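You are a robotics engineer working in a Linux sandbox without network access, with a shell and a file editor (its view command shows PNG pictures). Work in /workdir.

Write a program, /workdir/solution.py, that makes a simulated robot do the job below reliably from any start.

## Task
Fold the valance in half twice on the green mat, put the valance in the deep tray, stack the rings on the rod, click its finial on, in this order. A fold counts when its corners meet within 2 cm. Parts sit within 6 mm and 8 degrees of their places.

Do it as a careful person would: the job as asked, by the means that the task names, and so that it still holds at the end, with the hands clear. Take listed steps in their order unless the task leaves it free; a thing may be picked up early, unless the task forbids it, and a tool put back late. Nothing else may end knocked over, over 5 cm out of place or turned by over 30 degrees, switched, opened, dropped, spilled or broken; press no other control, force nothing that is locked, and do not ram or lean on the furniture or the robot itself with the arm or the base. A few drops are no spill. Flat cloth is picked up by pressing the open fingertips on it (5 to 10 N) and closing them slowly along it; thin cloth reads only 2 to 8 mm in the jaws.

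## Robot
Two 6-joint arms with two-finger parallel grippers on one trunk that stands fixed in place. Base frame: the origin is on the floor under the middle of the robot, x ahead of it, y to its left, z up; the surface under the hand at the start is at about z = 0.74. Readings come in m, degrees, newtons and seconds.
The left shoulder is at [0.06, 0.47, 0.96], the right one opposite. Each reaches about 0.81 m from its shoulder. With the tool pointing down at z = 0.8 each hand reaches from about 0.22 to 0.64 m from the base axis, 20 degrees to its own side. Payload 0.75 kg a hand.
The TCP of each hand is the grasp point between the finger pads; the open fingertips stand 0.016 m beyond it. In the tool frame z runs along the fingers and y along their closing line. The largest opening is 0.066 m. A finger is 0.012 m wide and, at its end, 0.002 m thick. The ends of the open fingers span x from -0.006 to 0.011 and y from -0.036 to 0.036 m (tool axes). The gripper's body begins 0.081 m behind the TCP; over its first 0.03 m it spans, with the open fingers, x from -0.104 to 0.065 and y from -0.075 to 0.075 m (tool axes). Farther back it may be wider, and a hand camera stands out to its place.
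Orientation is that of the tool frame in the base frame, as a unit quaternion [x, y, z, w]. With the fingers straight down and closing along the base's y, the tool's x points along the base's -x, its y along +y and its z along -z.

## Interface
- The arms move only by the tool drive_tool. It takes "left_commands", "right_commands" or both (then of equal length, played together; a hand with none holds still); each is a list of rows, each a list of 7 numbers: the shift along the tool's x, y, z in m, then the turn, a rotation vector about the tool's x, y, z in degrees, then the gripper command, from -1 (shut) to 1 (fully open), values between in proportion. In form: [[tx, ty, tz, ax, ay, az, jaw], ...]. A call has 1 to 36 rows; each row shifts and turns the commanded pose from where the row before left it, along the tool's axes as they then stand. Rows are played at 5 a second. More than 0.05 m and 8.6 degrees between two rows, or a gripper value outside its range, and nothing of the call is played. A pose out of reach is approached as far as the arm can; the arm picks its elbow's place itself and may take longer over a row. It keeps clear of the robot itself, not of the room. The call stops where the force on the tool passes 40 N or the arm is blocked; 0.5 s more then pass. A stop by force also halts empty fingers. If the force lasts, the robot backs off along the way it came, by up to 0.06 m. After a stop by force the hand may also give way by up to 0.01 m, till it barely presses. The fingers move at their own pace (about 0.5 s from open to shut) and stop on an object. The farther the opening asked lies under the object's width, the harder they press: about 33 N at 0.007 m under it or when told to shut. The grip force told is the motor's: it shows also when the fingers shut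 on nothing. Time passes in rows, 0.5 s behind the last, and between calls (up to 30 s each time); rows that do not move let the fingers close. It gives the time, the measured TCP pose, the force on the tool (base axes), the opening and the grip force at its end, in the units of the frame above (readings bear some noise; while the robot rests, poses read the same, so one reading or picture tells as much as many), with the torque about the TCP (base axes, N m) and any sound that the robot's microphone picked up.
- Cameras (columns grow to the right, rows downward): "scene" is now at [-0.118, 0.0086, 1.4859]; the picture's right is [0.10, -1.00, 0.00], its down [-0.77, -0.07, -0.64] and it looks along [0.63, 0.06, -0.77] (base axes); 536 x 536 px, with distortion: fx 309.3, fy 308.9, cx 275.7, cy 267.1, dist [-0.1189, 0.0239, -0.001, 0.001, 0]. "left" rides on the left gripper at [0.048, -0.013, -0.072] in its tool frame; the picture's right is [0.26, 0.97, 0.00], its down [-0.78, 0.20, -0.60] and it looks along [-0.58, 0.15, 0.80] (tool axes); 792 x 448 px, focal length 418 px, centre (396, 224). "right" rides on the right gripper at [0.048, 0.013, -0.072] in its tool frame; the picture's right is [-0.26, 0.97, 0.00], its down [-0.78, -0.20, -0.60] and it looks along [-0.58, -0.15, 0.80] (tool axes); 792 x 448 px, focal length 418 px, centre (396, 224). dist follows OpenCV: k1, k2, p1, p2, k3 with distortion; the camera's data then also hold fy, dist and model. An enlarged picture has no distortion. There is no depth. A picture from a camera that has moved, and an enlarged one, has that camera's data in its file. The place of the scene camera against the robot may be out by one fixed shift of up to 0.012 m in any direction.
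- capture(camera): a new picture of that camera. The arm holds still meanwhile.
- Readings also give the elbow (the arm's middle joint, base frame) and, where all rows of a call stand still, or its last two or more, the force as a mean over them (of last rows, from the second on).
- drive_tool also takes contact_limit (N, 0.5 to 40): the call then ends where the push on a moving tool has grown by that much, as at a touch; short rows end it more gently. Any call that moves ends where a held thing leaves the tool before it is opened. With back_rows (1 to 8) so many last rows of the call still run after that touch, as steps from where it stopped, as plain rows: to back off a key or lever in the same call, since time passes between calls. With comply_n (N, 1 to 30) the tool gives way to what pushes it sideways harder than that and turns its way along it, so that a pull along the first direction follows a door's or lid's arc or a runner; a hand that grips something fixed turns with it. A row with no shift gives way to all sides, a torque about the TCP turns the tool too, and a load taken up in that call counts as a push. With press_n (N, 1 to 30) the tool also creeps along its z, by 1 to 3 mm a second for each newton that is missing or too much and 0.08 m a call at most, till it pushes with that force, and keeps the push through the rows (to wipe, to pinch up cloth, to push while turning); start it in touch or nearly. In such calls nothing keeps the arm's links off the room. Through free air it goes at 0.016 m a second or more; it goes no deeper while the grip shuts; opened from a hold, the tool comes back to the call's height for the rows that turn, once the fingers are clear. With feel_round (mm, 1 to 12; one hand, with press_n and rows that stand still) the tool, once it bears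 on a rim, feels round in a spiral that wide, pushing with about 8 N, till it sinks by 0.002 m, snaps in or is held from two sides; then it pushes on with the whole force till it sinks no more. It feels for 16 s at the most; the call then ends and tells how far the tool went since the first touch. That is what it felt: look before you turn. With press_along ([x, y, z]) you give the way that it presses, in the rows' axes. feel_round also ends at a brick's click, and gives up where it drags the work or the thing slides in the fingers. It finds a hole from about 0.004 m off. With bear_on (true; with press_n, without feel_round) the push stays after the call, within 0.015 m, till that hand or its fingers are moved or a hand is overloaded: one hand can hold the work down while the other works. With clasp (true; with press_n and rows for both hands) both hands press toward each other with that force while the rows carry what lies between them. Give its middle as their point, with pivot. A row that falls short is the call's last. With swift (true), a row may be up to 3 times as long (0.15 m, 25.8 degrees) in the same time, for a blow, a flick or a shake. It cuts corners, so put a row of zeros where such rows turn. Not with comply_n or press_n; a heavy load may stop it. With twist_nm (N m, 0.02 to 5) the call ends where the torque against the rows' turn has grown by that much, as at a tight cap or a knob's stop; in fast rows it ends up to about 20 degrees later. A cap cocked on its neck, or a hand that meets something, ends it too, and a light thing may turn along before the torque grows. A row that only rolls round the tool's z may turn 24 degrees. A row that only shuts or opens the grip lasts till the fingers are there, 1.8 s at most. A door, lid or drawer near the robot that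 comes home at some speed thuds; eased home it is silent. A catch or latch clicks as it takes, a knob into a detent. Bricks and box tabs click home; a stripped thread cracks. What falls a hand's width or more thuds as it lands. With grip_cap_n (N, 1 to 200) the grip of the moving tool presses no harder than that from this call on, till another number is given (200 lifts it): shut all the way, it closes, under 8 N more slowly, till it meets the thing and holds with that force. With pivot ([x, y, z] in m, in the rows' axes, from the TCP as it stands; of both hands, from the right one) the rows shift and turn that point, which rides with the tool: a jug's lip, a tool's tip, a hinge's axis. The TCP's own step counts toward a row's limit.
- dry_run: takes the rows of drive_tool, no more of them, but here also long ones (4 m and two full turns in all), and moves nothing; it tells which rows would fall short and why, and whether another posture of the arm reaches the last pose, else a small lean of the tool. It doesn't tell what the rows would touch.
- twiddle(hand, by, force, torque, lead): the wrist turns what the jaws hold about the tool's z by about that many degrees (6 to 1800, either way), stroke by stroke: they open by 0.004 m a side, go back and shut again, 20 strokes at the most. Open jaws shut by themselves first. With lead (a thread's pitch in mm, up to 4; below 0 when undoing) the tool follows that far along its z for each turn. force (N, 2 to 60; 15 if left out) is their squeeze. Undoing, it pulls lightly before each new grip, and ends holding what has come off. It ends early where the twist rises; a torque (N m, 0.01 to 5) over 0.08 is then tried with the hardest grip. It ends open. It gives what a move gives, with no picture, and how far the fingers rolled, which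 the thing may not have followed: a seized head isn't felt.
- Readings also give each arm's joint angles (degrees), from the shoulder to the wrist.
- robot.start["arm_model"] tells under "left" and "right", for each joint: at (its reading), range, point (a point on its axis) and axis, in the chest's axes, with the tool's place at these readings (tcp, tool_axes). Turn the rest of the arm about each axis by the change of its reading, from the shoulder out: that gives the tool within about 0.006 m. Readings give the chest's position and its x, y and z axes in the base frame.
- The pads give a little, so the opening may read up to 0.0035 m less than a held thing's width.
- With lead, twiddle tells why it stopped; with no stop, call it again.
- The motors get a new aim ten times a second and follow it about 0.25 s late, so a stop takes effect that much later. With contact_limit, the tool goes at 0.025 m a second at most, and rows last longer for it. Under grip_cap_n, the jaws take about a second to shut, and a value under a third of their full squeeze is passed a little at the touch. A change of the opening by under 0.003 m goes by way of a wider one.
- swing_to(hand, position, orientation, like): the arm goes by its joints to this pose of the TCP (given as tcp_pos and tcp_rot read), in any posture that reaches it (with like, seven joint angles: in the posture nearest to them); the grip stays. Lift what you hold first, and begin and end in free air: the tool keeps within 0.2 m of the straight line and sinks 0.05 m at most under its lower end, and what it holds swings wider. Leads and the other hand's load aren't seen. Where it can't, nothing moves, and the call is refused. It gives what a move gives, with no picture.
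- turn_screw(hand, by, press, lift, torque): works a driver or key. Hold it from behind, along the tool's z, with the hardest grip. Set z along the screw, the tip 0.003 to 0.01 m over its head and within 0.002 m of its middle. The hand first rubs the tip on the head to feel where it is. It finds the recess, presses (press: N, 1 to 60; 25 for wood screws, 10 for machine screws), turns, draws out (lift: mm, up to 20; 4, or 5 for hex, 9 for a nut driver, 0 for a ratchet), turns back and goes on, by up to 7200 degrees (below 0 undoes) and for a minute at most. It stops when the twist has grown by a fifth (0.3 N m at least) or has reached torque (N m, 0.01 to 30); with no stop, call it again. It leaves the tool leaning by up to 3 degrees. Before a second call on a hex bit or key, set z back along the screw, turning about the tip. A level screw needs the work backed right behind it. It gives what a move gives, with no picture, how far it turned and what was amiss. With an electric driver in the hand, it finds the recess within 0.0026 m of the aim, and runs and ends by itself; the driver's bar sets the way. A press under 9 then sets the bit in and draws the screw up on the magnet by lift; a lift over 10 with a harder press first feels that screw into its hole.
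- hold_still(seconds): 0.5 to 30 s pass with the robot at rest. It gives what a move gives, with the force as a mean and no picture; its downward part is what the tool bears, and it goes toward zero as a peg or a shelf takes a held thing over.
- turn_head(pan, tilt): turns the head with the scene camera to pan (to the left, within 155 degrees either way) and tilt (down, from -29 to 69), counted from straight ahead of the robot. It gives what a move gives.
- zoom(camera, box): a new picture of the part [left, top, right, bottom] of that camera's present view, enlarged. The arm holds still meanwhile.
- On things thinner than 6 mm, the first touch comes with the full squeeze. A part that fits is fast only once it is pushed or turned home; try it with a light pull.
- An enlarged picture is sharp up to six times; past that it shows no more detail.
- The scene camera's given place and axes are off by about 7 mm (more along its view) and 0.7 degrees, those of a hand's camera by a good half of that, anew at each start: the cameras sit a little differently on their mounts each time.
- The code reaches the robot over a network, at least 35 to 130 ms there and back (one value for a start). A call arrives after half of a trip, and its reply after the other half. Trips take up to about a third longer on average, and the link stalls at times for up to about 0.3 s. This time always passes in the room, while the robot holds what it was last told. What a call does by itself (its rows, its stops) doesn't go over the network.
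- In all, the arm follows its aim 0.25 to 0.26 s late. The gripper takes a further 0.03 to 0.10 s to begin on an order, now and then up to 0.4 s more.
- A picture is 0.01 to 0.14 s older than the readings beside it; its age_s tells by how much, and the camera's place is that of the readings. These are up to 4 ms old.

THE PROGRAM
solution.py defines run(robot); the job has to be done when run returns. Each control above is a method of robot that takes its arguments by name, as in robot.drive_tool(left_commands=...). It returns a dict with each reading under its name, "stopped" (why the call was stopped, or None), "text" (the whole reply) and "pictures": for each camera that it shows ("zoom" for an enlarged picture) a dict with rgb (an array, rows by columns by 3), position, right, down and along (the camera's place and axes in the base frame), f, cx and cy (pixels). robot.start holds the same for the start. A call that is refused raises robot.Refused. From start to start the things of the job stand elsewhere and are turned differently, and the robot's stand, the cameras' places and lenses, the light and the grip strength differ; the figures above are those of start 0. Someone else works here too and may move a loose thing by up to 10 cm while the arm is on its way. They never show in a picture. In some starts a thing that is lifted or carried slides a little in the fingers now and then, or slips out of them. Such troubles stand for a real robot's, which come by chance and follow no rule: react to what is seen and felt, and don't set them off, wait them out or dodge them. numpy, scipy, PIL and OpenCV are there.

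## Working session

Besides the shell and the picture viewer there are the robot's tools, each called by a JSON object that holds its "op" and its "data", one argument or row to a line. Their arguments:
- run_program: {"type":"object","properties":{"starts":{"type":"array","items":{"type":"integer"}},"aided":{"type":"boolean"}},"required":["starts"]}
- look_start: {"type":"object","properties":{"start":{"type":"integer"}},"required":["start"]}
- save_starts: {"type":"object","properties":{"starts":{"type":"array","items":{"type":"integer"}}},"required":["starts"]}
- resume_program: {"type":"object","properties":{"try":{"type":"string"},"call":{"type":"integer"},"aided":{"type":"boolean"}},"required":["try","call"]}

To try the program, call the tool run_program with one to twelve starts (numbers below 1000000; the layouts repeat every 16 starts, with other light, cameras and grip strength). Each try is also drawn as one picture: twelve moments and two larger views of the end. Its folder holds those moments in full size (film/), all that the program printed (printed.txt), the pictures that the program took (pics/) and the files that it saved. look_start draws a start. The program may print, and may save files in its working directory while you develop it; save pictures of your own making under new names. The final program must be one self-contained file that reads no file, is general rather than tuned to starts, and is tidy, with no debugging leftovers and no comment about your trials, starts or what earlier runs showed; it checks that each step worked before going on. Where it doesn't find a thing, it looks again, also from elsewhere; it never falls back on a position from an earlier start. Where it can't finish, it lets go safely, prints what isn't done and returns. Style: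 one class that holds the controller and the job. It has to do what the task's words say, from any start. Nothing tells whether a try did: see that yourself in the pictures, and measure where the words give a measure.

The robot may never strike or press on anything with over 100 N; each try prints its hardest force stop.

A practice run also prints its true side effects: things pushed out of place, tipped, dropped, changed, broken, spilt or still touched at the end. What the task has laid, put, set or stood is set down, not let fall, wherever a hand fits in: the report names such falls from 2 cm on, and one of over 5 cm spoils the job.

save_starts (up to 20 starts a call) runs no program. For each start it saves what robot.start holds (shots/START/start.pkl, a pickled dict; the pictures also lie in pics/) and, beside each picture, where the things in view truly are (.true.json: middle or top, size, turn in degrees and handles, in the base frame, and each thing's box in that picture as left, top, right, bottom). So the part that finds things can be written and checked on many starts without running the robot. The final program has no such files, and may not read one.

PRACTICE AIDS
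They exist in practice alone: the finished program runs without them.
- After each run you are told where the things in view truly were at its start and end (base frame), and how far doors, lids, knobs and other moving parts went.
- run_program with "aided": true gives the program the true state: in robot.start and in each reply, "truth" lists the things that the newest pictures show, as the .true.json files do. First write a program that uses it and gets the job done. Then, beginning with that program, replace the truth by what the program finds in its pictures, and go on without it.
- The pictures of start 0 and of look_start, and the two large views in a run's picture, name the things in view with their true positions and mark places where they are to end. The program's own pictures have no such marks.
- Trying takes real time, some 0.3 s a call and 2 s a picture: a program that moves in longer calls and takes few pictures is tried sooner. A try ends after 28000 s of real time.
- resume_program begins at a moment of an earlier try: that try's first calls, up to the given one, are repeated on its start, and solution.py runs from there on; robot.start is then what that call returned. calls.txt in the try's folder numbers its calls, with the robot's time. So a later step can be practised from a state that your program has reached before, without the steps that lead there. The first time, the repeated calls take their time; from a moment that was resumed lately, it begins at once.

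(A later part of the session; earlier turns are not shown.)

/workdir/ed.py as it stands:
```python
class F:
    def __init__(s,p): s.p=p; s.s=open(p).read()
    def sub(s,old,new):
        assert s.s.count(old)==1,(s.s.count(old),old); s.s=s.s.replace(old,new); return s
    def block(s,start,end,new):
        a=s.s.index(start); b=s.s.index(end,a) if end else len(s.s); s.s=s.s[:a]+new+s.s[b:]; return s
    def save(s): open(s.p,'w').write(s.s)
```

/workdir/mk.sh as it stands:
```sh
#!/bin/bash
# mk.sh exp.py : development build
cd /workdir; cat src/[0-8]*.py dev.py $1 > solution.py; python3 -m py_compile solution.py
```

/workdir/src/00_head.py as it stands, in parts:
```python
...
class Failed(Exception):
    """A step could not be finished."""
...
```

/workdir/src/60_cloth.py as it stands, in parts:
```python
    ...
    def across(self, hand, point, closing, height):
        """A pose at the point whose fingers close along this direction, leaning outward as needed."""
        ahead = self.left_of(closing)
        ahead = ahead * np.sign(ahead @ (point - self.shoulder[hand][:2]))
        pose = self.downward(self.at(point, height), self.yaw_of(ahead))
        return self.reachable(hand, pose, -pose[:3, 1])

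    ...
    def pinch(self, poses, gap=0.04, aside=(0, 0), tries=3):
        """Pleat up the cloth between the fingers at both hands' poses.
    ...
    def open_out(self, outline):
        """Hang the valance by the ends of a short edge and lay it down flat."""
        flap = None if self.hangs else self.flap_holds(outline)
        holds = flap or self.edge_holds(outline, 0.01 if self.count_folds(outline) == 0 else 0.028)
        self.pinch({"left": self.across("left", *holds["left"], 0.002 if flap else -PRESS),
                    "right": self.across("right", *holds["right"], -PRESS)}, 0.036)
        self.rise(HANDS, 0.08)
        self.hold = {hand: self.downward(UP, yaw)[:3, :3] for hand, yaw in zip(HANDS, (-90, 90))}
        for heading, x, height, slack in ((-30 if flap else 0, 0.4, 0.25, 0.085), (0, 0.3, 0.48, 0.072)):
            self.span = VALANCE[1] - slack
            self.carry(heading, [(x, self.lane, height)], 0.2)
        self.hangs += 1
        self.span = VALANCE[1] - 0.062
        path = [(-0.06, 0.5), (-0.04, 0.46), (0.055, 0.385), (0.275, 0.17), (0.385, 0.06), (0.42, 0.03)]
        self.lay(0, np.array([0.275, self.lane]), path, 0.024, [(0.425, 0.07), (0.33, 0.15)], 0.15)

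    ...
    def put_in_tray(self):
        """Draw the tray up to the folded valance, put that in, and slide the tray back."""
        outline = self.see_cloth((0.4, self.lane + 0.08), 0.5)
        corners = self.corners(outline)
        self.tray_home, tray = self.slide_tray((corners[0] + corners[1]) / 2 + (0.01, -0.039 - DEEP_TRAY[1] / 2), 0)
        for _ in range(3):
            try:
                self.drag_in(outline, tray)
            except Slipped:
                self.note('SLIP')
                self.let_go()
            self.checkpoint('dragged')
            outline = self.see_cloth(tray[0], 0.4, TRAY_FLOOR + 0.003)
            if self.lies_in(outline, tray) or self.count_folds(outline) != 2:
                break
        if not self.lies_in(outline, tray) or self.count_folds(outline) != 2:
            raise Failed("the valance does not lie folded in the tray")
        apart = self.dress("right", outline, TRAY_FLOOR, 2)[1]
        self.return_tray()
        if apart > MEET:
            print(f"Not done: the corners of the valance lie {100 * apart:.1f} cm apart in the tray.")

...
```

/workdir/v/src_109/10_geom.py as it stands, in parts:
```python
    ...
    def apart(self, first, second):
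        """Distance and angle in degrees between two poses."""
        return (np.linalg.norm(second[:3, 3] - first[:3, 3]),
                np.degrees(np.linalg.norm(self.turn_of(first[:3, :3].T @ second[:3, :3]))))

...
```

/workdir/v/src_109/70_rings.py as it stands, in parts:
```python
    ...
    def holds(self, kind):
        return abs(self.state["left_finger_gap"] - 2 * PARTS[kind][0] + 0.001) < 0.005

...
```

View /workdir/v/t.png

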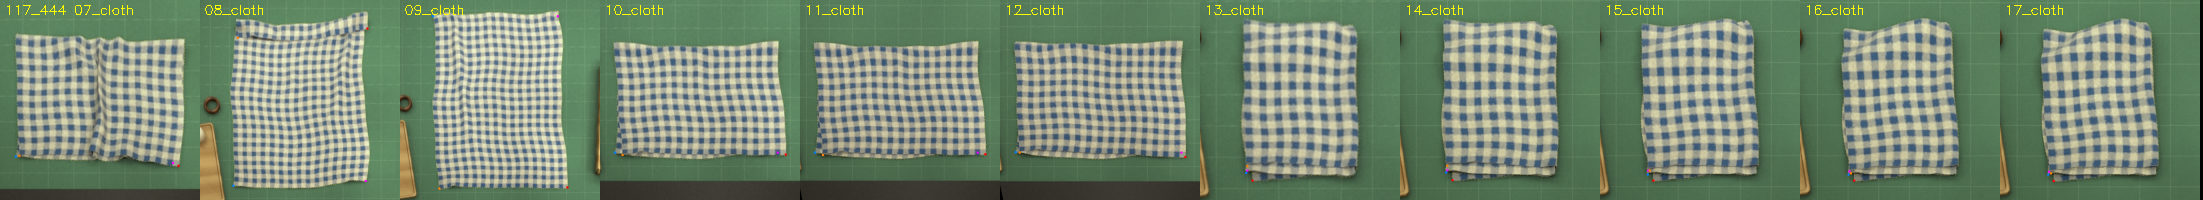

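```bash
cd /workdir; python3 - <<'E'
from ed import F
f=F('src/60_cloth.py')
f.sub('''        self.pinch({"left": self.across("left", *holds["left"], 0.002''','''        if np.linalg.norm(holds["left"][0] - holds["right"][0]) < 0.18:
            raise Failed("the valance lies in a heap")
        self.pinch({"left": self.across("left", *holds["left"], 0.002''')
f.sub('''f"Not done: the corners of the valance lie {100 * apart:.1f} cm apart in the tray."''','''f"Perhaps not done: the corners of the valance seem to lie {100 * apart:.1f} cm apart."''')
f.save()
E
./mk.sh full.py; cat full.py; nproc; uptime
```

```text
def run(robot):
    Dev(Spy(robot)).run()
2
 09:53:11 up 15:57,  0 users,  load average: 0.00, 0.01, 0.00
```

```bash
cd /workdir; python3 build.py; cp solution.py v/final_b.py
```

```text
unused methods []
unused constants []
missing set()
1436 lines; longest 133
```

{"op": "run_program", "data": {
  "starts": [448,449,450,451,452,453,454,455,456,457,458,459]
}}

```text
start 448: the program ran to its end; ended at 384 s after 260 calls; force stops 0; side effects: none; picture: runs/118_start448/film.png
truly, at the start (base frame, m): valance middle [0.434, 0.061, 0.746], its own corners [[0.379, 0.039, 0.742], [0.331, -0.185, 0.745], [0.425, 0.087, 0.754], [0.553, 0.305, 0.742]], 60% lying open; green mat top [0.612, 0.069, 0.74], turned -90.0 degrees; order tray top [0.427, -0.34, 0.745], turned -102.0 degrees; curtain ring rod middle [0.562, 0.37, 0.785], turned -88.0 degrees; curtain ring middle [0.291, 0.534, 0.745], turned 118.0 degrees; curtain ring middle [0.272, 0.398, 0.75], turned 27.0 degrees; curtain ring middle [0.337, 0.41, 0.75], turned -87.0 degrees; curtain ring middle [0.424, 0.552, 0.745], turned 167.0 degrees; curtain ring middle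 [0.554, 0.462, 0.745], turned -69.0 degrees; ball finial middle [0.478, 0.454, 0.755], turned -60.0 degrees; curtain ring tray middle [0.337, 0.375, 0.744], turned -87.0 degrees; deep tray middle [0.427, -0.34, 0.755], turned -102.0 degrees
truly, at the end (base frame, m): valance middle [0.432, -0.349, 0.749], its own corners [[0.323, -0.256, 0.746], [0.328, -0.256, 0.748], [0.329, -0.247, 0.748], [0.334, -0.256, 0.752]], 26% lying open; green mat top [0.612, 0.069, 0.74], turned -90.0 degrees; order tray top [0.432, -0.342, 0.745], turned -102.0 degrees; curtain ring rod middle [0.561, 0.37, 0.785], turned -87.0 degrees; curtain ring middle [0.56, 0.37, 0.793], turned 97.0 degrees; curtain ring middle [0.56, 0.369, 0.803], turned 36.0 degrees; curtain ring middle [0.561, 0.371, 0.782], turned -84.0 degrees; curtain ring middle [0.561, 0.371, 0.772], turned 148.0 degrees; curtain ring middle [0.561, 0.369, 0.761], turned -50.0 degrees; ball finial middle [0.561, 0.37, 0.834], turned -71.0 degrees; curtain ring tray middle [0.337, 0.375, 0.744], turned -86.0 degrees; hem guide middle [0.275, -0.614, 0.748], turned -90.0 degrees; bobbin case middle [0.35, -0.57, 0.747], turned -90.0 degrees; deep tray middle [0.432, -0.342, 0.755], turned -102.0 degrees; wound bobbin middle [0.35, -0.64, 0.746], turned -90.0 degrees; bobbin cover middle [0.445, -0.575, 0.758], turned -90.0 degrees

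start 449: the program ran to its end; ended at 491 s after 328 calls; force stops 0; side effects: none; picture: runs/118_start449/film.png
truly, at the start (base frame, m): valance middle [0.434, 0.012, 0.746], its own corners [[0.379, -0.011, 0.742], [0.331, -0.234, 0.745], [0.425, 0.038, 0.754], [0.553, 0.255, 0.742]], 60% lying open; green mat top [0.612, 0.019, 0.74], turned -90.0 degrees; order tray top [0.424, -0.367, 0.745], turned -87.0 degrees; curtain ring rod middle [0.518, 0.31, 0.785], turned -88.0 degrees; curtain ring middle [0.314, 0.292, 0.75], turned 15.0 degrees; curtain ring middle [0.425, 0.269, 0.75], turned -77.0 degrees; curtain ring middle [0.402, 0.348, 0.75], turned -133.0 degrees; curtain ring middle [0.417, 0.468, 0.745], turned -103.0 degrees; curtain ring middle [0.626, 0.294, 0.745], turned 119.0 degrees; ball finial middle [0.306, 0.545, 0.755], turned 1.0 degrees; curtain ring tray middle [0.35, 0.316, 0.744], turned -91.0 degrees; deep tray middle [0.424, -0.367, 0.755], turned -87.0 degrees
truly, at the end (base frame, m): valance middle [0.427, -0.371, 0.749], its own corners [[0.305, -0.287, 0.746], [0.303, -0.304, 0.75], [0.305, -0.297, 0.75], [0.309, -0.3, 0.754]], 26% lying open; green mat top [0.612, 0.019, 0.74], turned -90.0 degrees; order tray top [0.426, -0.372, 0.745], turned -88.0 degrees; curtain ring rod middle [0.518, 0.31, 0.785], turned -88.0 degrees; curtain ring middle [0.517, 0.308, 0.803], turned 25.0 degrees; curtain ring middle [0.516, 0.309, 0.782], turned -41.0 degrees; curtain ring middle [0.517, 0.309, 0.793], turned -132.0 degrees; curtain ring middle [0.517, 0.309, 0.772], turned -123.0 degrees; curtain ring middle [0.517, 0.31, 0.761], turned 119.0 degrees; ball finial middle [0.518, 0.31, 0.834],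 turned -18.0 degrees; curtain ring tray middle [0.35, 0.316, 0.744], turned -91.0 degrees; deep tray middle [0.426, -0.372, 0.755], turned -88.0 degrees; bobbin case middle [0.35, -0.62, 0.747], turned -90.0 degrees; hem guide middle [0.275, -0.664, 0.748], turned -90.0 degrees; bobbin cover middle [0.445, -0.625, 0.758], turned -90.0 degrees; wound bobbin middle [0.35, -0.69, 0.746], turned -90.0 degrees

start 450: the program ran to its end; ended at 400 s after 263 calls; force stops 0; side effects: none; picture: runs/118_start450/film.png
truly, at the start (base frame, m): valance middle [0.434, 0.011, 0.746], its own corners [[0.379, -0.011, 0.742], [0.331, -0.235, 0.745], [0.425, 0.037, 0.754], [0.553, 0.255, 0.742]], 60% lying open; green mat top [0.612, 0.019, 0.74], turned -90.0 degrees; order tray top [0.403, -0.368, 0.745], turned -88.0 degrees; curtain ring rod middle [0.515, 0.31, 0.785], turned -90.0 degrees; curtain ring middle [0.315, 0.296, 0.75], turned 159.0 degrees; curtain ring middle [0.362, 0.483, 0.745], turned -103.0 degrees; curtain ring middle [0.489, 0.514, 0.745], turned -98.0 degrees; curtain ring middle [0.4, 0.371, 0.75], turned 6.0 degrees; curtain ring middle [0.565, 0.398, 0.745], turned 35.0 degrees; ball finial middle [0.257, 0.357, 0.76], turned 80.0 degrees; curtain ring tray middle [0.333, 0.324, 0.744], turned -88.0 degrees; deep tray middle [0.403, -0.368, 0.755], turned -88.0 degrees
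truly, at the end (base frame, m): valance middle [0.4, -0.375, 0.749], its own corners [[0.275, -0.3, 0.746], [0.28, -0.305, 0.75], [0.28, -0.297, 0.751], [0.281, -0.311, 0.754]], 26% lying open; green mat top [0.612, 0.019, 0.74], turned -90.0 degrees; order tray top [0.401, -0.369, 0.745], turned -88.0 degrees; curtain ring rod middle [0.513, 0.31, 0.785], turned -90.0 degrees; curtain ring middle [0.513, 0.309, 0.803], turned 179.0 degrees; curtain ring middle [0.512, 0.309, 0.793], turned -124.0 degrees; curtain ring middle [0.512, 0.308, 0.772], turned -126.0 degrees; curtain ring middle [0.512, 0.311, 0.782], turned 33.0 degrees; curtain ring middle [0.512, 0.309, 0.761], turned -35.0 degrees; ball finial middle [0.513, 0.31, 0.834], turned 83.0 degrees; curtain ring tray middle [0.333, 0.324, 0.744], turned -88.0 degrees; deep tray middle [0.401, -0.369, 0.755], turned -88.0 degrees; bobbin case middle [0.35, -0.62, 0.747], turned -90.0 degrees; hem guide middle [0.275, -0.664, 0.748], turned -90.0 degrees; bobbin cover middle [0.445, -0.625, 0.758], turned -90.0 degrees; wound bobbin middle [0.35, -0.69, 0.746], turned -90.0 degrees

start 451: the program ran to its end; ended at 429 s after 273 calls; force stops 0; side effects: none; picture: runs/118_start451/film.png
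truly, at the start (base frame, m): valance middle [0.434, 0.012, 0.746], its own corners [[0.379, -0.011, 0.742], [0.331, -0.234, 0.745], [0.425, 0.038, 0.754], [0.553, 0.255, 0.742]], 60% lying open; green mat top [0.612, 0.019, 0.74], turned -90.0 degrees; order tray top [0.405, -0.377, 0.745], turned -94.0 degrees; curtain ring rod middle [0.578, 0.33, 0.785], turned 2.0 degrees; curtain ring middle [0.475, 0.334, 0.745], turned -103.0 degrees; curtain ring middle [0.293, 0.354, 0.75], turned -135.0 degrees; curtain ring middle [0.376, 0.346, 0.75], turned 83.0 degrees; curtain ring middle [0.344, 0.507, 0.745], turned -121.0 degrees; curtain ring middle [0.486, 0.406, 0.745], turned -55.0 degrees; ball finial middle [0.347, 0.27, 0.76], turned -165.0 degrees; curtain ring tray middle [0.328, 0.318, 0.744], turned -85.0 degrees; deep tray middle [0.405, -0.377, 0.755], turned -94.0 degrees
truly, at the end (base frame, m): valance middle [0.41, -0.384, 0.748], its own corners [[0.295, -0.293, 0.746], [0.304, -0.294, 0.749], [0.305, -0.287, 0.752], [0.303, -0.3, 0.753]], 26% lying open; green mat top [0.612, 0.019, 0.74], turned -90.0 degrees; order tray top [0.407, -0.382, 0.745], turned -94.0 degrees; curtain ring rod middle [0.578, 0.33, 0.785], turned 2.0 degrees; curtain ring middle [0.579, 0.331, 0.772], turned -95.0 degrees; curtain ring middle [0.58, 0.33, 0.803], turned -111.0 degrees; curtain ring middle [0.579, 0.33, 0.782], turned 89.0 degrees; curtain ring middle [0.58, 0.331, 0.793], turned -146.0 degrees; curtain ring middle [0.578, 0.331, 0.761], turned -101.0 degrees; ball finial middle [0.578, 0.33, 0.834], turned -139.0 degrees; curtain ring tray middle [0.328, 0.318, 0.744], turned -85.0 degrees; deep tray middle [0.407, -0.382, 0.755], turned -94.0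 degrees; bobbin case middle [0.35, -0.62, 0.747], turned -90.0 degrees; hem guide middle [0.275, -0.664, 0.748], turned -90.0 degrees; bobbin cover middle [0.445, -0.625, 0.758], turned -90.0 degrees; wound bobbin middle [0.35, -0.69, 0.746], turned -90.0 degrees

start 452: the program ran to its end; ended at 403 s after 273 calls; force stops 0; side effects: none; picture: runs/118_start452/film.png
truly, at the start (base frame, m): valance middle [0.434, 0.011, 0.746], its own corners [[0.379, -0.011, 0.742], [0.331, -0.235, 0.745], [0.425, 0.037, 0.754], [0.553, 0.255, 0.742]], 60% lying open; green mat top [0.612, 0.019, 0.74], turned -90.0 degrees; order tray top [0.416, -0.393, 0.745], turned -90.0 degrees; curtain ring rod middle [0.509, 0.308, 0.785], turned -93.0 degrees; curtain ring middle [0.266, 0.476, 0.745], turned 109.0 degrees; curtain ring middle [0.514, 0.398, 0.745], turned -169.0 degrees; curtain ring middle [0.595, 0.374, 0.745], turned -69.0 degrees; curtain ring middle [0.309, 0.332, 0.75], turned -82.0 degrees; curtain ring middle [0.349, 0.44, 0.745], turned 33.0 degrees; ball finial middle [0.427, 0.483, 0.755], turned 74.0 degrees; curtain ring tray middle [0.319, 0.312, 0.744], turned -89.0 degrees; deep tray middle [0.416, -0.393, 0.755], turned -90.0 degrees
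truly, at the end (base frame, m): valance middle [0.416, -0.389, 0.749], its own corners [[0.296, -0.311, 0.746], [0.303, -0.307, 0.748], [0.304, -0.297, 0.748], [0.306, -0.312, 0.753]], 26% lying open; green mat top [0.612, 0.019, 0.74], turned -90.0 degrees; order tray top [0.416, -0.393, 0.745], turned -90.0 degrees; curtain ring rod middle [0.509, 0.308, 0.785], turned -93.0 degrees; curtain ring middle [0.51, 0.31, 0.803], turned 90.0 degrees; curtain ring middle [0.509, 0.307, 0.772], turned -129.0 degrees; curtain ring middle [0.508, 0.309, 0.761], turned -99.0 degrees; curtain ring middle [0.509, 0.307, 0.793], turned -72.0 degrees; curtain ring middle [0.51, 0.307, 0.782], turned 20.0 degrees; ball finial middle [0.509, 0.308, 0.834], turned 58.0 degrees; curtain ring tray middle [0.32, 0.313, 0.744], turned -89.0 degrees; deep tray middle [0.416, -0.393, 0.755], turned -90.0 degrees; bobbin case middle [0.35, -0.62, 0.747], turned -90.0 degrees; hem guide middle [0.275, -0.664, 0.748], turned -90.0 degrees; bobbin cover middle [0.445, -0.625, 0.758], turned -90.0 degrees; wound bobbin middle [0.35, -0.69, 0.746], turned -90.0 degrees

start 453: the program ran to its end; ended at 435 s after 290 calls; force stops 0; side effects: none; picture: runs/118_start453/film.png
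truly, at the start (base frame, m): valance middle [0.434, 0.012, 0.746], its own corners [[0.379, -0.011, 0.742], [0.331, -0.234, 0.745], [0.425, 0.038, 0.754], [0.553, 0.255, 0.742]], 60% lying open; green mat top [0.612, 0.019, 0.74], turned -90.0 degrees; order tray top [0.449, -0.379, 0.745], turned -82.0 degrees; curtain ring rod middle [0.546, 0.359, 0.785], turned -87.0 degrees; curtain ring middle [0.371, 0.455, 0.745], turned -76.0 degrees; curtain ring middle [0.284, 0.34, 0.75], turned -44.0 degrees; curtain ring middle [0.39, 0.335, 0.75], turned -100.0 degrees; curtain ring middle [0.304, 0.263, 0.75], turned -14.0 degrees; curtain ring middle [0.315, 0.565, 0.745], turned -18.0 degrees; ball finial middle [0.418, 0.263, 0.76], turned -94.0 degrees; curtain ring tray middle [0.349, 0.303, 0.744], turned -94.0 degrees; deep tray middle [0.449, -0.379, 0.755], turned -82.0 degrees
truly, at the end (base frame, m): valance middle [0.464, -0.383, 0.749], its own corners [[0.334, -0.311, 0.746], [0.338, -0.326, 0.748], [0.337, -0.319, 0.749], [0.341, -0.321, 0.754]], 26% lying open; green mat top [0.612, 0.019, 0.74], turned -90.0 degrees; order tray top [0.45, -0.378, 0.745], turned -83.0 degrees; curtain ring rod middle [0.546, 0.359, 0.785], turned -87.0 degrees; curtain ring middle [0.549, 0.359, 0.772], turned -88.0 degrees; curtain ring middle [0.548, 0.358, 0.803], turned -26.0 degrees; curtain ring middle [0.546, 0.357, 0.761], turned -81.0 degrees; curtain ring middle [0.548, 0.358, 0.793], turned 34.0 degrees; curtain ring middle [0.548, 0.359, 0.782], turned -121.0 degrees; ball finial middle [0.546, 0.359, 0.834], turned -75.0 degrees; curtain ring tray middle [0.349, 0.303, 0.744], turned -94.0 degrees; bobbin case middle [0.35, -0.62, 0.747], turned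 -90.0 degrees; hem guide middle [0.275, -0.664, 0.748], turned -90.0 degrees; deep tray middle [0.45, -0.378, 0.755], turned -83.0 degrees; bobbin cover middle [0.445, -0.625, 0.758], turned -90.0 degrees; wound bobbin middle [0.35, -0.69, 0.746], turned -90.0 degrees

start 454: the program ran to its end; ended at 383 s after 252 calls; force stops 0; side effects: none; picture: runs/118_start454/film.png
truly, at the start (base frame, m): valance middle [0.484, 0.111, 0.746], its own corners [[0.429, 0.089, 0.742], [0.381, -0.135, 0.745], [0.475, 0.137, 0.754], [0.603, 0.355, 0.742]], 60% lying open; green mat top [0.662, 0.119, 0.74], turned -90.0 degrees; order tray top [0.496, -0.274, 0.745], turned -95.0 degrees; curtain ring rod middle [0.617, 0.416, 0.785], turned -116.0 degrees; curtain ring middle [0.311, 0.45, 0.75], turned -90.0 degrees; curtain ring middle [0.484, 0.541, 0.745], turned -103.0 degrees; curtain ring middle [0.311, 0.38, 0.75], turned -69.0 degrees; curtain ring middle [0.364, 0.548, 0.745], turned -85.0 degrees; curtain ring middle [0.575, 0.513, 0.745], turned 91.0 degrees; ball finial middle [0.436, 0.362, 0.76], turned -115.0 degrees; curtain ring tray middle [0.38, 0.414, 0.744], turned -90.0 degrees; deep tray middle [0.496, -0.274, 0.755], turned -95.0 degrees
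truly, at the end (base frame, m): valance middle [0.5, -0.271, 0.749], its own corners [[0.386, -0.182, 0.746], [0.394, -0.179, 0.75], [0.397, -0.173, 0.75], [0.396, -0.183, 0.754]], 26% lying open; green mat top [0.662, 0.119, 0.74], turned -90.0 degrees; order tray top [0.498, -0.274, 0.745], turned -95.0 degrees; curtain ring rod middle [0.617, 0.416, 0.785], turned -116.0 degrees; curtain ring middle [0.617, 0.417, 0.803], turned -57.0 degrees; curtain ring middle [0.618, 0.415, 0.772], turned -113.0 degrees; curtain ring middle [0.619, 0.416, 0.793], turned -35.0 degrees; curtain ring middle [0.618, 0.416, 0.782], turned -101.0 degrees; curtain ring middle [0.618, 0.415, 0.761], turned 66.0 degrees; ball finial middle [0.617, 0.416, 0.834], turned -100.0 degrees; curtain ring tray middle [0.38, 0.414, 0.744], turned -90.0 degrees; hem guide middle [0.325, -0.564, 0.748], turned -90.0 degrees; bobbin case middle [0.4, -0.52, 0.747], turned -90.0 degrees; wound bobbin middle [0.4, -0.59, 0.746], turned -90.0 degrees; guide thumb nut middle [0.32, -0.655, 0.745], turned -90.0 degrees; bobbin cover middle [0.495, -0.525, 0.758], turned -90.0 degrees
Perhaps not done: the corners of the valance seem to lie 2.6 cm apart.

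start 455: the program ran to its end; ended at 400 s after 264 calls; force stops 0; side effects: none; picture: runs/118_start455/film.png
truly, at the start (base frame, m): valance middle [0.484, 0.061, 0.746], its own corners [[0.429, 0.039, 0.742], [0.381, -0.185, 0.745], [0.475, 0.087, 0.754], [0.603, 0.305, 0.742]], 60% lying open; green mat top [0.662, 0.069, 0.74], turned -90.0 degrees; order tray top [0.481, -0.342, 0.745], turned -92.0 degrees; curtain ring rod middle [0.572, 0.378, 0.785], turned -83.0 degrees; curtain ring middle [0.331, 0.412, 0.75], turned -101.0 degrees; curtain ring middle [0.531, 0.566, 0.745], turned -132.0 degrees; curtain ring middle [0.535, 0.462, 0.745], turned -94.0 degrees; curtain ring middle [0.406, 0.329, 0.75], turned 119.0 degrees; curtain ring middle [0.435, 0.403, 0.75], turned 25.0 degrees; ball finial middle [0.68, 0.358, 0.755], turned -26.0 degrees; curtain ring tray middle [0.381, 0.369, 0.744], turned -101.0 degrees; deep tray middle [0.481, -0.342, 0.755], turned -92.0 degrees
truly, at the end (base frame, m): valance middle [0.477, -0.348, 0.749], its own corners [[0.364, -0.259, 0.746], [0.362, -0.273, 0.749], [0.36, -0.265, 0.75], [0.364, -0.271, 0.755]], 26% lying open; green mat top [0.662, 0.069, 0.74], turned -90.0 degrees; order tray top [0.48, -0.342, 0.745], turned -92.0 degrees; curtain ring rod middle [0.572, 0.378, 0.785], turned -83.0 degrees; curtain ring middle [0.572, 0.378, 0.803], turned -101.0 degrees; curtain ring middle [0.571, 0.377, 0.772], turned -153.0 degrees; curtain ring middle [0.571, 0.378, 0.761], turned -75.0 degrees; curtain ring middle [0.572, 0.378, 0.793], turned 128.0 degrees; curtain ring middle [0.571, 0.377, 0.782], turned 85.0 degrees; ball finial middle [0.572, 0.378, 0.834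], turned -26.0 degrees; curtain ring tray middle [0.381, 0.369, 0.744], turned -101.0 degrees; hem guide middle [0.325, -0.614, 0.748], turned -90.0 degrees; bobbin case middle [0.4, -0.57, 0.747], turned -90.0 degrees; deep tray middle [0.48, -0.342, 0.755], turned -92.0 degrees; wound bobbin middle [0.4, -0.64, 0.746], turned -90.0 degrees; bobbin cover middle [0.495, -0.575, 0.758], turned -90.0 degrees

start 456: the program ran to its end; ended at 425 s after 275 calls; force stops 0; side effects: none; picture: runs/118_start456/film.png
truly, at the start (base frame, m): valance middle [0.434, 0.011, 0.746], its own corners [[0.379, -0.011, 0.742], [0.331, -0.235, 0.745], [0.425, 0.037, 0.754], [0.553, 0.255, 0.742]], 60% lying open; green mat top [0.612, 0.019, 0.74], turned -90.0 degrees; order tray top [0.408, -0.383, 0.745], turned -94.0 degrees; curtain ring rod middle [0.54, 0.323, 0.785], turned 154.0 degrees; curtain ring middle [0.257, 0.482, 0.745], turned 117.0 degrees; curtain ring middle [0.287, 0.323, 0.75], turned -134.0 degrees; curtain ring middle [0.357, 0.378, 0.75], turned -92.0 degrees; curtain ring middle [0.295, 0.394, 0.75], turned -119.0 degrees; curtain ring middle [0.587, 0.468, 0.745], turned -23.0 degrees; ball finial middle [0.404, 0.302, 0.76], turned -78.0 degrees; curtain ring tray middle [0.354, 0.343, 0.744], turned -92.0 degrees; deep tray middle [0.408, -0.383, 0.755], turned -94.0 degrees
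truly, at the end (base frame, m): valance middle [0.416, -0.381, 0.749], its own corners [[0.301, -0.293, 0.746], [0.312, -0.291, 0.748], [0.313, -0.284, 0.748], [0.31, -0.293, 0.753]], 26% lying open; green mat top [0.612, 0.019, 0.74], turned -90.0 degrees; order tray top [0.411, -0.384, 0.745], turned -94.0 degrees; curtain ring rod middle [0.539, 0.323, 0.785], turned 154.0 degrees; curtain ring middle [0.539, 0.322, 0.803], turned 99.0 degrees; curtain ring middle [0.538, 0.323, 0.793], turned -121.0 degrees; curtain ring middle [0.54, 0.324, 0.772], turned -79.0 degrees; curtain ring middle [0.539, 0.325, 0.782], turned -55.0 degrees; curtain ring middle [0.54, 0.323, 0.761], turned -41.0 degrees; ball finial middle [0.539, 0.323, 0.834], turned -65.0 degrees; curtain ring tray middle [0.354, 0.343, 0.744], turned -92.0 degrees; deep tray middle [0.411, -0.384, 0.755], turned -94.0 degrees; bobbin case middle [0.35, -0.62, 0.747], turned -90.0 degrees; hem guide middle [0.275, -0.664, 0.748], turned -90.0 degrees; bobbin cover middle [0.445, -0.625, 0.758], turned -90.0 degrees; wound bobbin middle [0.35, -0.69, 0.746], turned -90.0 degrees

start 457: the program ran to its end; ended at 404 s after 267 calls; force stops 0; side effects: none; picture: runs/118_start457/film.png
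truly, at the start (base frame, m): valance middle [0.434, 0.011, 0.746], its own corners [[0.379, -0.011, 0.742], [0.331, -0.235, 0.745], [0.425, 0.037, 0.754], [0.553, 0.255, 0.742]], 60% lying open; green mat top [0.612, 0.019, 0.74], turned -90.0 degrees; order tray top [0.433, -0.38, 0.745], turned -98.0 degrees; curtain ring rod middle [0.514, 0.314, 0.785], turned -89.0 degrees; curtain ring middle [0.412, 0.452, 0.745], turned -120.0 degrees; curtain ring middle [0.328, 0.283, 0.75], turned 123.0 degrees; curtain ring middle [0.358, 0.569, 0.745], turned 171.0 degrees; curtain ring middle [0.52, 0.408, 0.745], turned -6.0 degrees; curtain ring middle [0.613, 0.26, 0.745], turned -108.0 degrees; ball finial middle [0.257, 0.308, 0.76], turned -91.0 degrees; curtain ring tray middle [0.341, 0.322, 0.744], turned -94.0 degrees; deep tray middle [0.433, -0.38, 0.755], turned -98.0 degrees
truly, at the end (base frame, m): valance middle [0.428, -0.38, 0.749], its own corners [[0.324, -0.283, 0.746], [0.329, -0.283, 0.749], [0.33, -0.275, 0.751], [0.33, -0.286, 0.753]], 26% lying open; green mat top [0.612, 0.019, 0.74], turned -90.0 degrees; order tray top [0.43, -0.383, 0.745], turned -98.0 degrees; curtain ring rod middle [0.514, 0.314, 0.785], turned -89.0 degrees; curtain ring middle [0.514, 0.312, 0.782], turned -140.0 degrees; curtain ring middle [0.513, 0.314, 0.803], turned 154.0 degrees; curtain ring middle [0.514, 0.312, 0.793], turned 62.0 degrees; curtain ring middle [0.514, 0.313, 0.772], turned 26.0 degrees; curtain ring middle [0.515, 0.313, 0.761], turned -107.0 degrees; ball finial middle [0.514, 0.314, 0.834], turned -99.0 degrees; curtain ring tray middle [0.34, 0.322, 0.744], turned -94.0 degrees; deep tray middle [0.43, -0.383, 0.755], turned -98.0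 degrees; bobbin case middle [0.35, -0.62, 0.747], turned -90.0 degrees; hem guide middle [0.275, -0.664, 0.748], turned -90.0 degrees; bobbin cover middle [0.445, -0.625, 0.758], turned -90.0 degrees; wound bobbin middle [0.35, -0.69, 0.746], turned -90.0 degrees

start 458: the program ran to its end; ended at 394 s after 267 calls; force stops 0; side effects: none; picture: runs/118_start458/film.png
truly, at the start (base frame, m): valance middle [0.433, 0.112, 0.746], its own corners [[0.379, 0.089, 0.742], [0.331, -0.134, 0.745], [0.425, 0.138, 0.754], [0.553, 0.355, 0.742]], 60% lying open; green mat top [0.612, 0.119, 0.74], turned -90.0 degrees; order tray top [0.423, -0.28, 0.745], turned -83.0 degrees; curtain ring rod middle [0.515, 0.41, 0.785], turned -90.0 degrees; curtain ring middle [0.393, 0.452, 0.75], turned -167.0 degrees; curtain ring middle [0.272, 0.369, 0.75], turned -84.0 degrees; curtain ring middle [0.336, 0.447, 0.75], turned -84.0 degrees; curtain ring middle [0.271, 0.567, 0.745], turned 139.0 degrees; curtain ring middle [0.544, 0.495, 0.745], turned -46.0 degrees; ball finial middle [0.446, 0.615, 0.755], turned -19.0 degrees; curtain ring tray middle [0.338, 0.412, 0.744], turned -84.0 degrees; deep tray middle [0.423, -0.28, 0.755], turned -83.0 degrees
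truly, at the end (base frame, m): valance middle [0.43, -0.278, 0.749], its own corners [[0.302, -0.208, 0.746], [0.312, -0.204, 0.748], [0.31, -0.199, 0.75], [0.312, -0.21, 0.753]], 26% lying open; green mat top [0.612, 0.119, 0.74], turned -90.0 degrees; order tray top [0.426, -0.279, 0.745], turned -82.0 degrees; curtain ring rod middle [0.515, 0.41, 0.785], turned -90.0 degrees; curtain ring middle [0.513, 0.41, 0.772], turned -174.0 degrees; curtain ring middle [0.513, 0.411, 0.793], turned -71.0 degrees; curtain ring middle [0.513, 0.409, 0.782], turned -72.0 degrees; curtain ring middle [0.513, 0.411, 0.803], turned 112.0 degrees; curtain ring middle [0.515, 0.411, 0.761], turned 18.0 degrees; ball finial middle [0.515, 0.41, 0.834], turned -40.0 degrees; curtain ring tray middle [0.338, 0.412, 0.744], turned -84.0 degrees; hem guide middle [0.275, -0.564, 0.748], turned -90.0 degrees; bobbin case middle [0.35, -0.52, 0.747], turned -90.0 degrees; wound bobbin middle [0.35, -0.59, 0.746], turned -90.0 degrees; bobbin cover middle [0.445, -0.525, 0.758], turned -90.0 degrees; guide thumb nut middle [0.27, -0.655, 0.745], turned -90.0 degrees

start 459: the program ran to its end; ended at 391 s after 255 calls; force stops 0; side effects: none; picture: runs/118_start459/film.png
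truly, at the start (base frame, m): valance middle [0.434, 0.011, 0.746], its own corners [[0.379, -0.011, 0.742], [0.331, -0.235, 0.745], [0.425, 0.037, 0.754], [0.553, 0.255, 0.742]], 60% lying open; green mat top [0.612, 0.019, 0.74], turned -90.0 degrees; order tray top [0.428, -0.372, 0.745], turned -94.0 degrees; curtain ring rod middle [0.569, 0.324, 0.785], turned 2.0 degrees; curtain ring middle [0.308, 0.503, 0.745], turned 86.0 degrees; curtain ring middle [0.259, 0.285, 0.75], turned -83.0 degrees; curtain ring middle [0.252, 0.367, 0.75], turned 97.0 degrees; curtain ring middle [0.482, 0.349, 0.745], turned 53.0 degrees; curtain ring middle [0.546, 0.498, 0.745], turned -42.0 degrees; ball finial middle [0.325, 0.295, 0.76], turned -115.0 degrees; curtain ring tray middle [0.324, 0.329, 0.744], turned -83.0 degrees; deep tray middle [0.428, -0.372, 0.755], turned -94.0 degrees
truly, at the end (base frame, m): valance middle [0.436, -0.376, 0.749], its own corners [[0.326, -0.282, 0.746], [0.33, -0.285, 0.75], [0.33, -0.277, 0.752], [0.333, -0.289, 0.753]], 26% lying open; green mat top [0.612, 0.019, 0.74], turned -90.0 degrees; order tray top [0.43, -0.375, 0.745], turned -94.0 degrees; curtain ring rod middle [0.569, 0.324, 0.785], turned 2.0 degrees; curtain ring middle [0.57, 0.323, 0.782], turned 61.0 degrees; curtain ring middle [0.57, 0.324, 0.793], turned -89.0 degrees; curtain ring middle [0.571, 0.324, 0.803], turned 171.0 degrees; curtain ring middle [0.569, 0.325, 0.772], turned 58.0 degrees; curtain ring middle [0.57, 0.323, 0.761], turned -58.0 degrees; ball finial middle [0.569, 0.324, 0.834], turned -100.0 degrees; curtain ring tray middle [0.324, 0.329, 0.744], turned -83.0 degrees; deep tray middle [0.43, -0.375, 0.755], turned -94.0 degrees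; bobbin case middle [0.35, -0.62, 0.747], turned -90.0 degrees; hem guide middle [0.275, -0.664, 0.748], turned -90.0 degrees; bobbin cover middle [0.445, -0.625, 0.758], turned -90.0 degrees; wound bobbin middle [0.35, -0.69, 0.746], turned -90.0 degrees
```

```bash
cd /workdir; ls runs/118_start448; cat > gaps.py <<'E'
import sys,ast,itertools,numpy as np
for l in sys.stdin:
    if not l.strip(): continue
    n,c=l.split(' ',1); c=np.array(ast.literal_eval(c))*1000
    g={a+b:np.linalg.norm(c[i]-c[j]) for (i,a),(j,b) in itertools.combinations(enumerate('ABCD'),2)}
    k=max(g,key=g.get); print(n,k,round(g[k],1),end=' | ')
E
python3 gaps.py <<'E'
448 [[0.323, -0.256, 0.746], [0.328, -0.256, 0.748], [0.329, -0.247, 0.748], [0.334, -0.256, 0.752]]
449 [[0.305, -0.287, 0.746], [0.303, -0.304, 0.75], [0.305, -0.297, 0.75], [0.309, -0.3, 0.754]]
450 [[0.275, -0.3, 0.746], [0.28, -0.305, 0.75], [0.28, -0.297, 0.751], [0.281, -0.311, 0.754]]
451 [[0.295, -0.293, 0.746], [0.304, -0.294, 0.749], [0.305, -0.287, 0.752], [0.303, -0.3, 0.753]]
452 [[0.296, -0.311, 0.746], [0.303, -0.307, 0.748], [0.304, -0.297, 0.748], [0.306, -0.312, 0.753]]
453 [[0.334, -0.311, 0.746], [0.338, -0.326, 0.748], [0.337, -0.319, 0.749], [0.341, -0.321, 0.754]]
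454 [[0.386, -0.182, 0.746], [0.394, -0.179, 0.75], [0.397, -0.173, 0.75], [0.396, -0.183, 0.754]]
455 [[0.364, -0.259, 0.746], [0.362, -0.273, 0.749], [0.36, -0.265, 0.75], [0.364, -0.271, 0.755]]
456 [[0.301, -0.293, 0.746], [0.312, -0.291, 0.748], [0.313, -0.284, 0.748], [0.31, -0.293, 0.753]]
457 [[0.324, -0.283, 0.746], [0.329, -0.283, 0.749], [0.33, -0.275, 0.751], [0.33, -0.286, 0.753]]
458 [[0.302, -0.208, 0.746], [0.312, -0.204, 0.748], [0.31, -0.199, 0.75], [0.312, -0.21, 0.753]]
459 [[0.326, -0.282, 0.746], [0.33, -0.285, 0.75], [0.33, -0.277, 0.752], [0.333, -0.289, 0.753]]
E
cat runs/118*/printed.txt
```

```text
calls.txt
film
film.png
pics
printed.txt
solution.py
448 AD 12.5 | 449 AB 17.6 | 450 AD 14.9 | 451 CD 13.2 | 452 AC 16.2 | 453 AB 15.7 | 454 AC 14.8 | 455 AD 15.0 | 456 AC 15.1 | 457 AC 11.2 | 458 AC 12.7 | 459 CD 12.4 | Perhaps not done: the corners of the valance seem to lie 2.6 cm apart.
```

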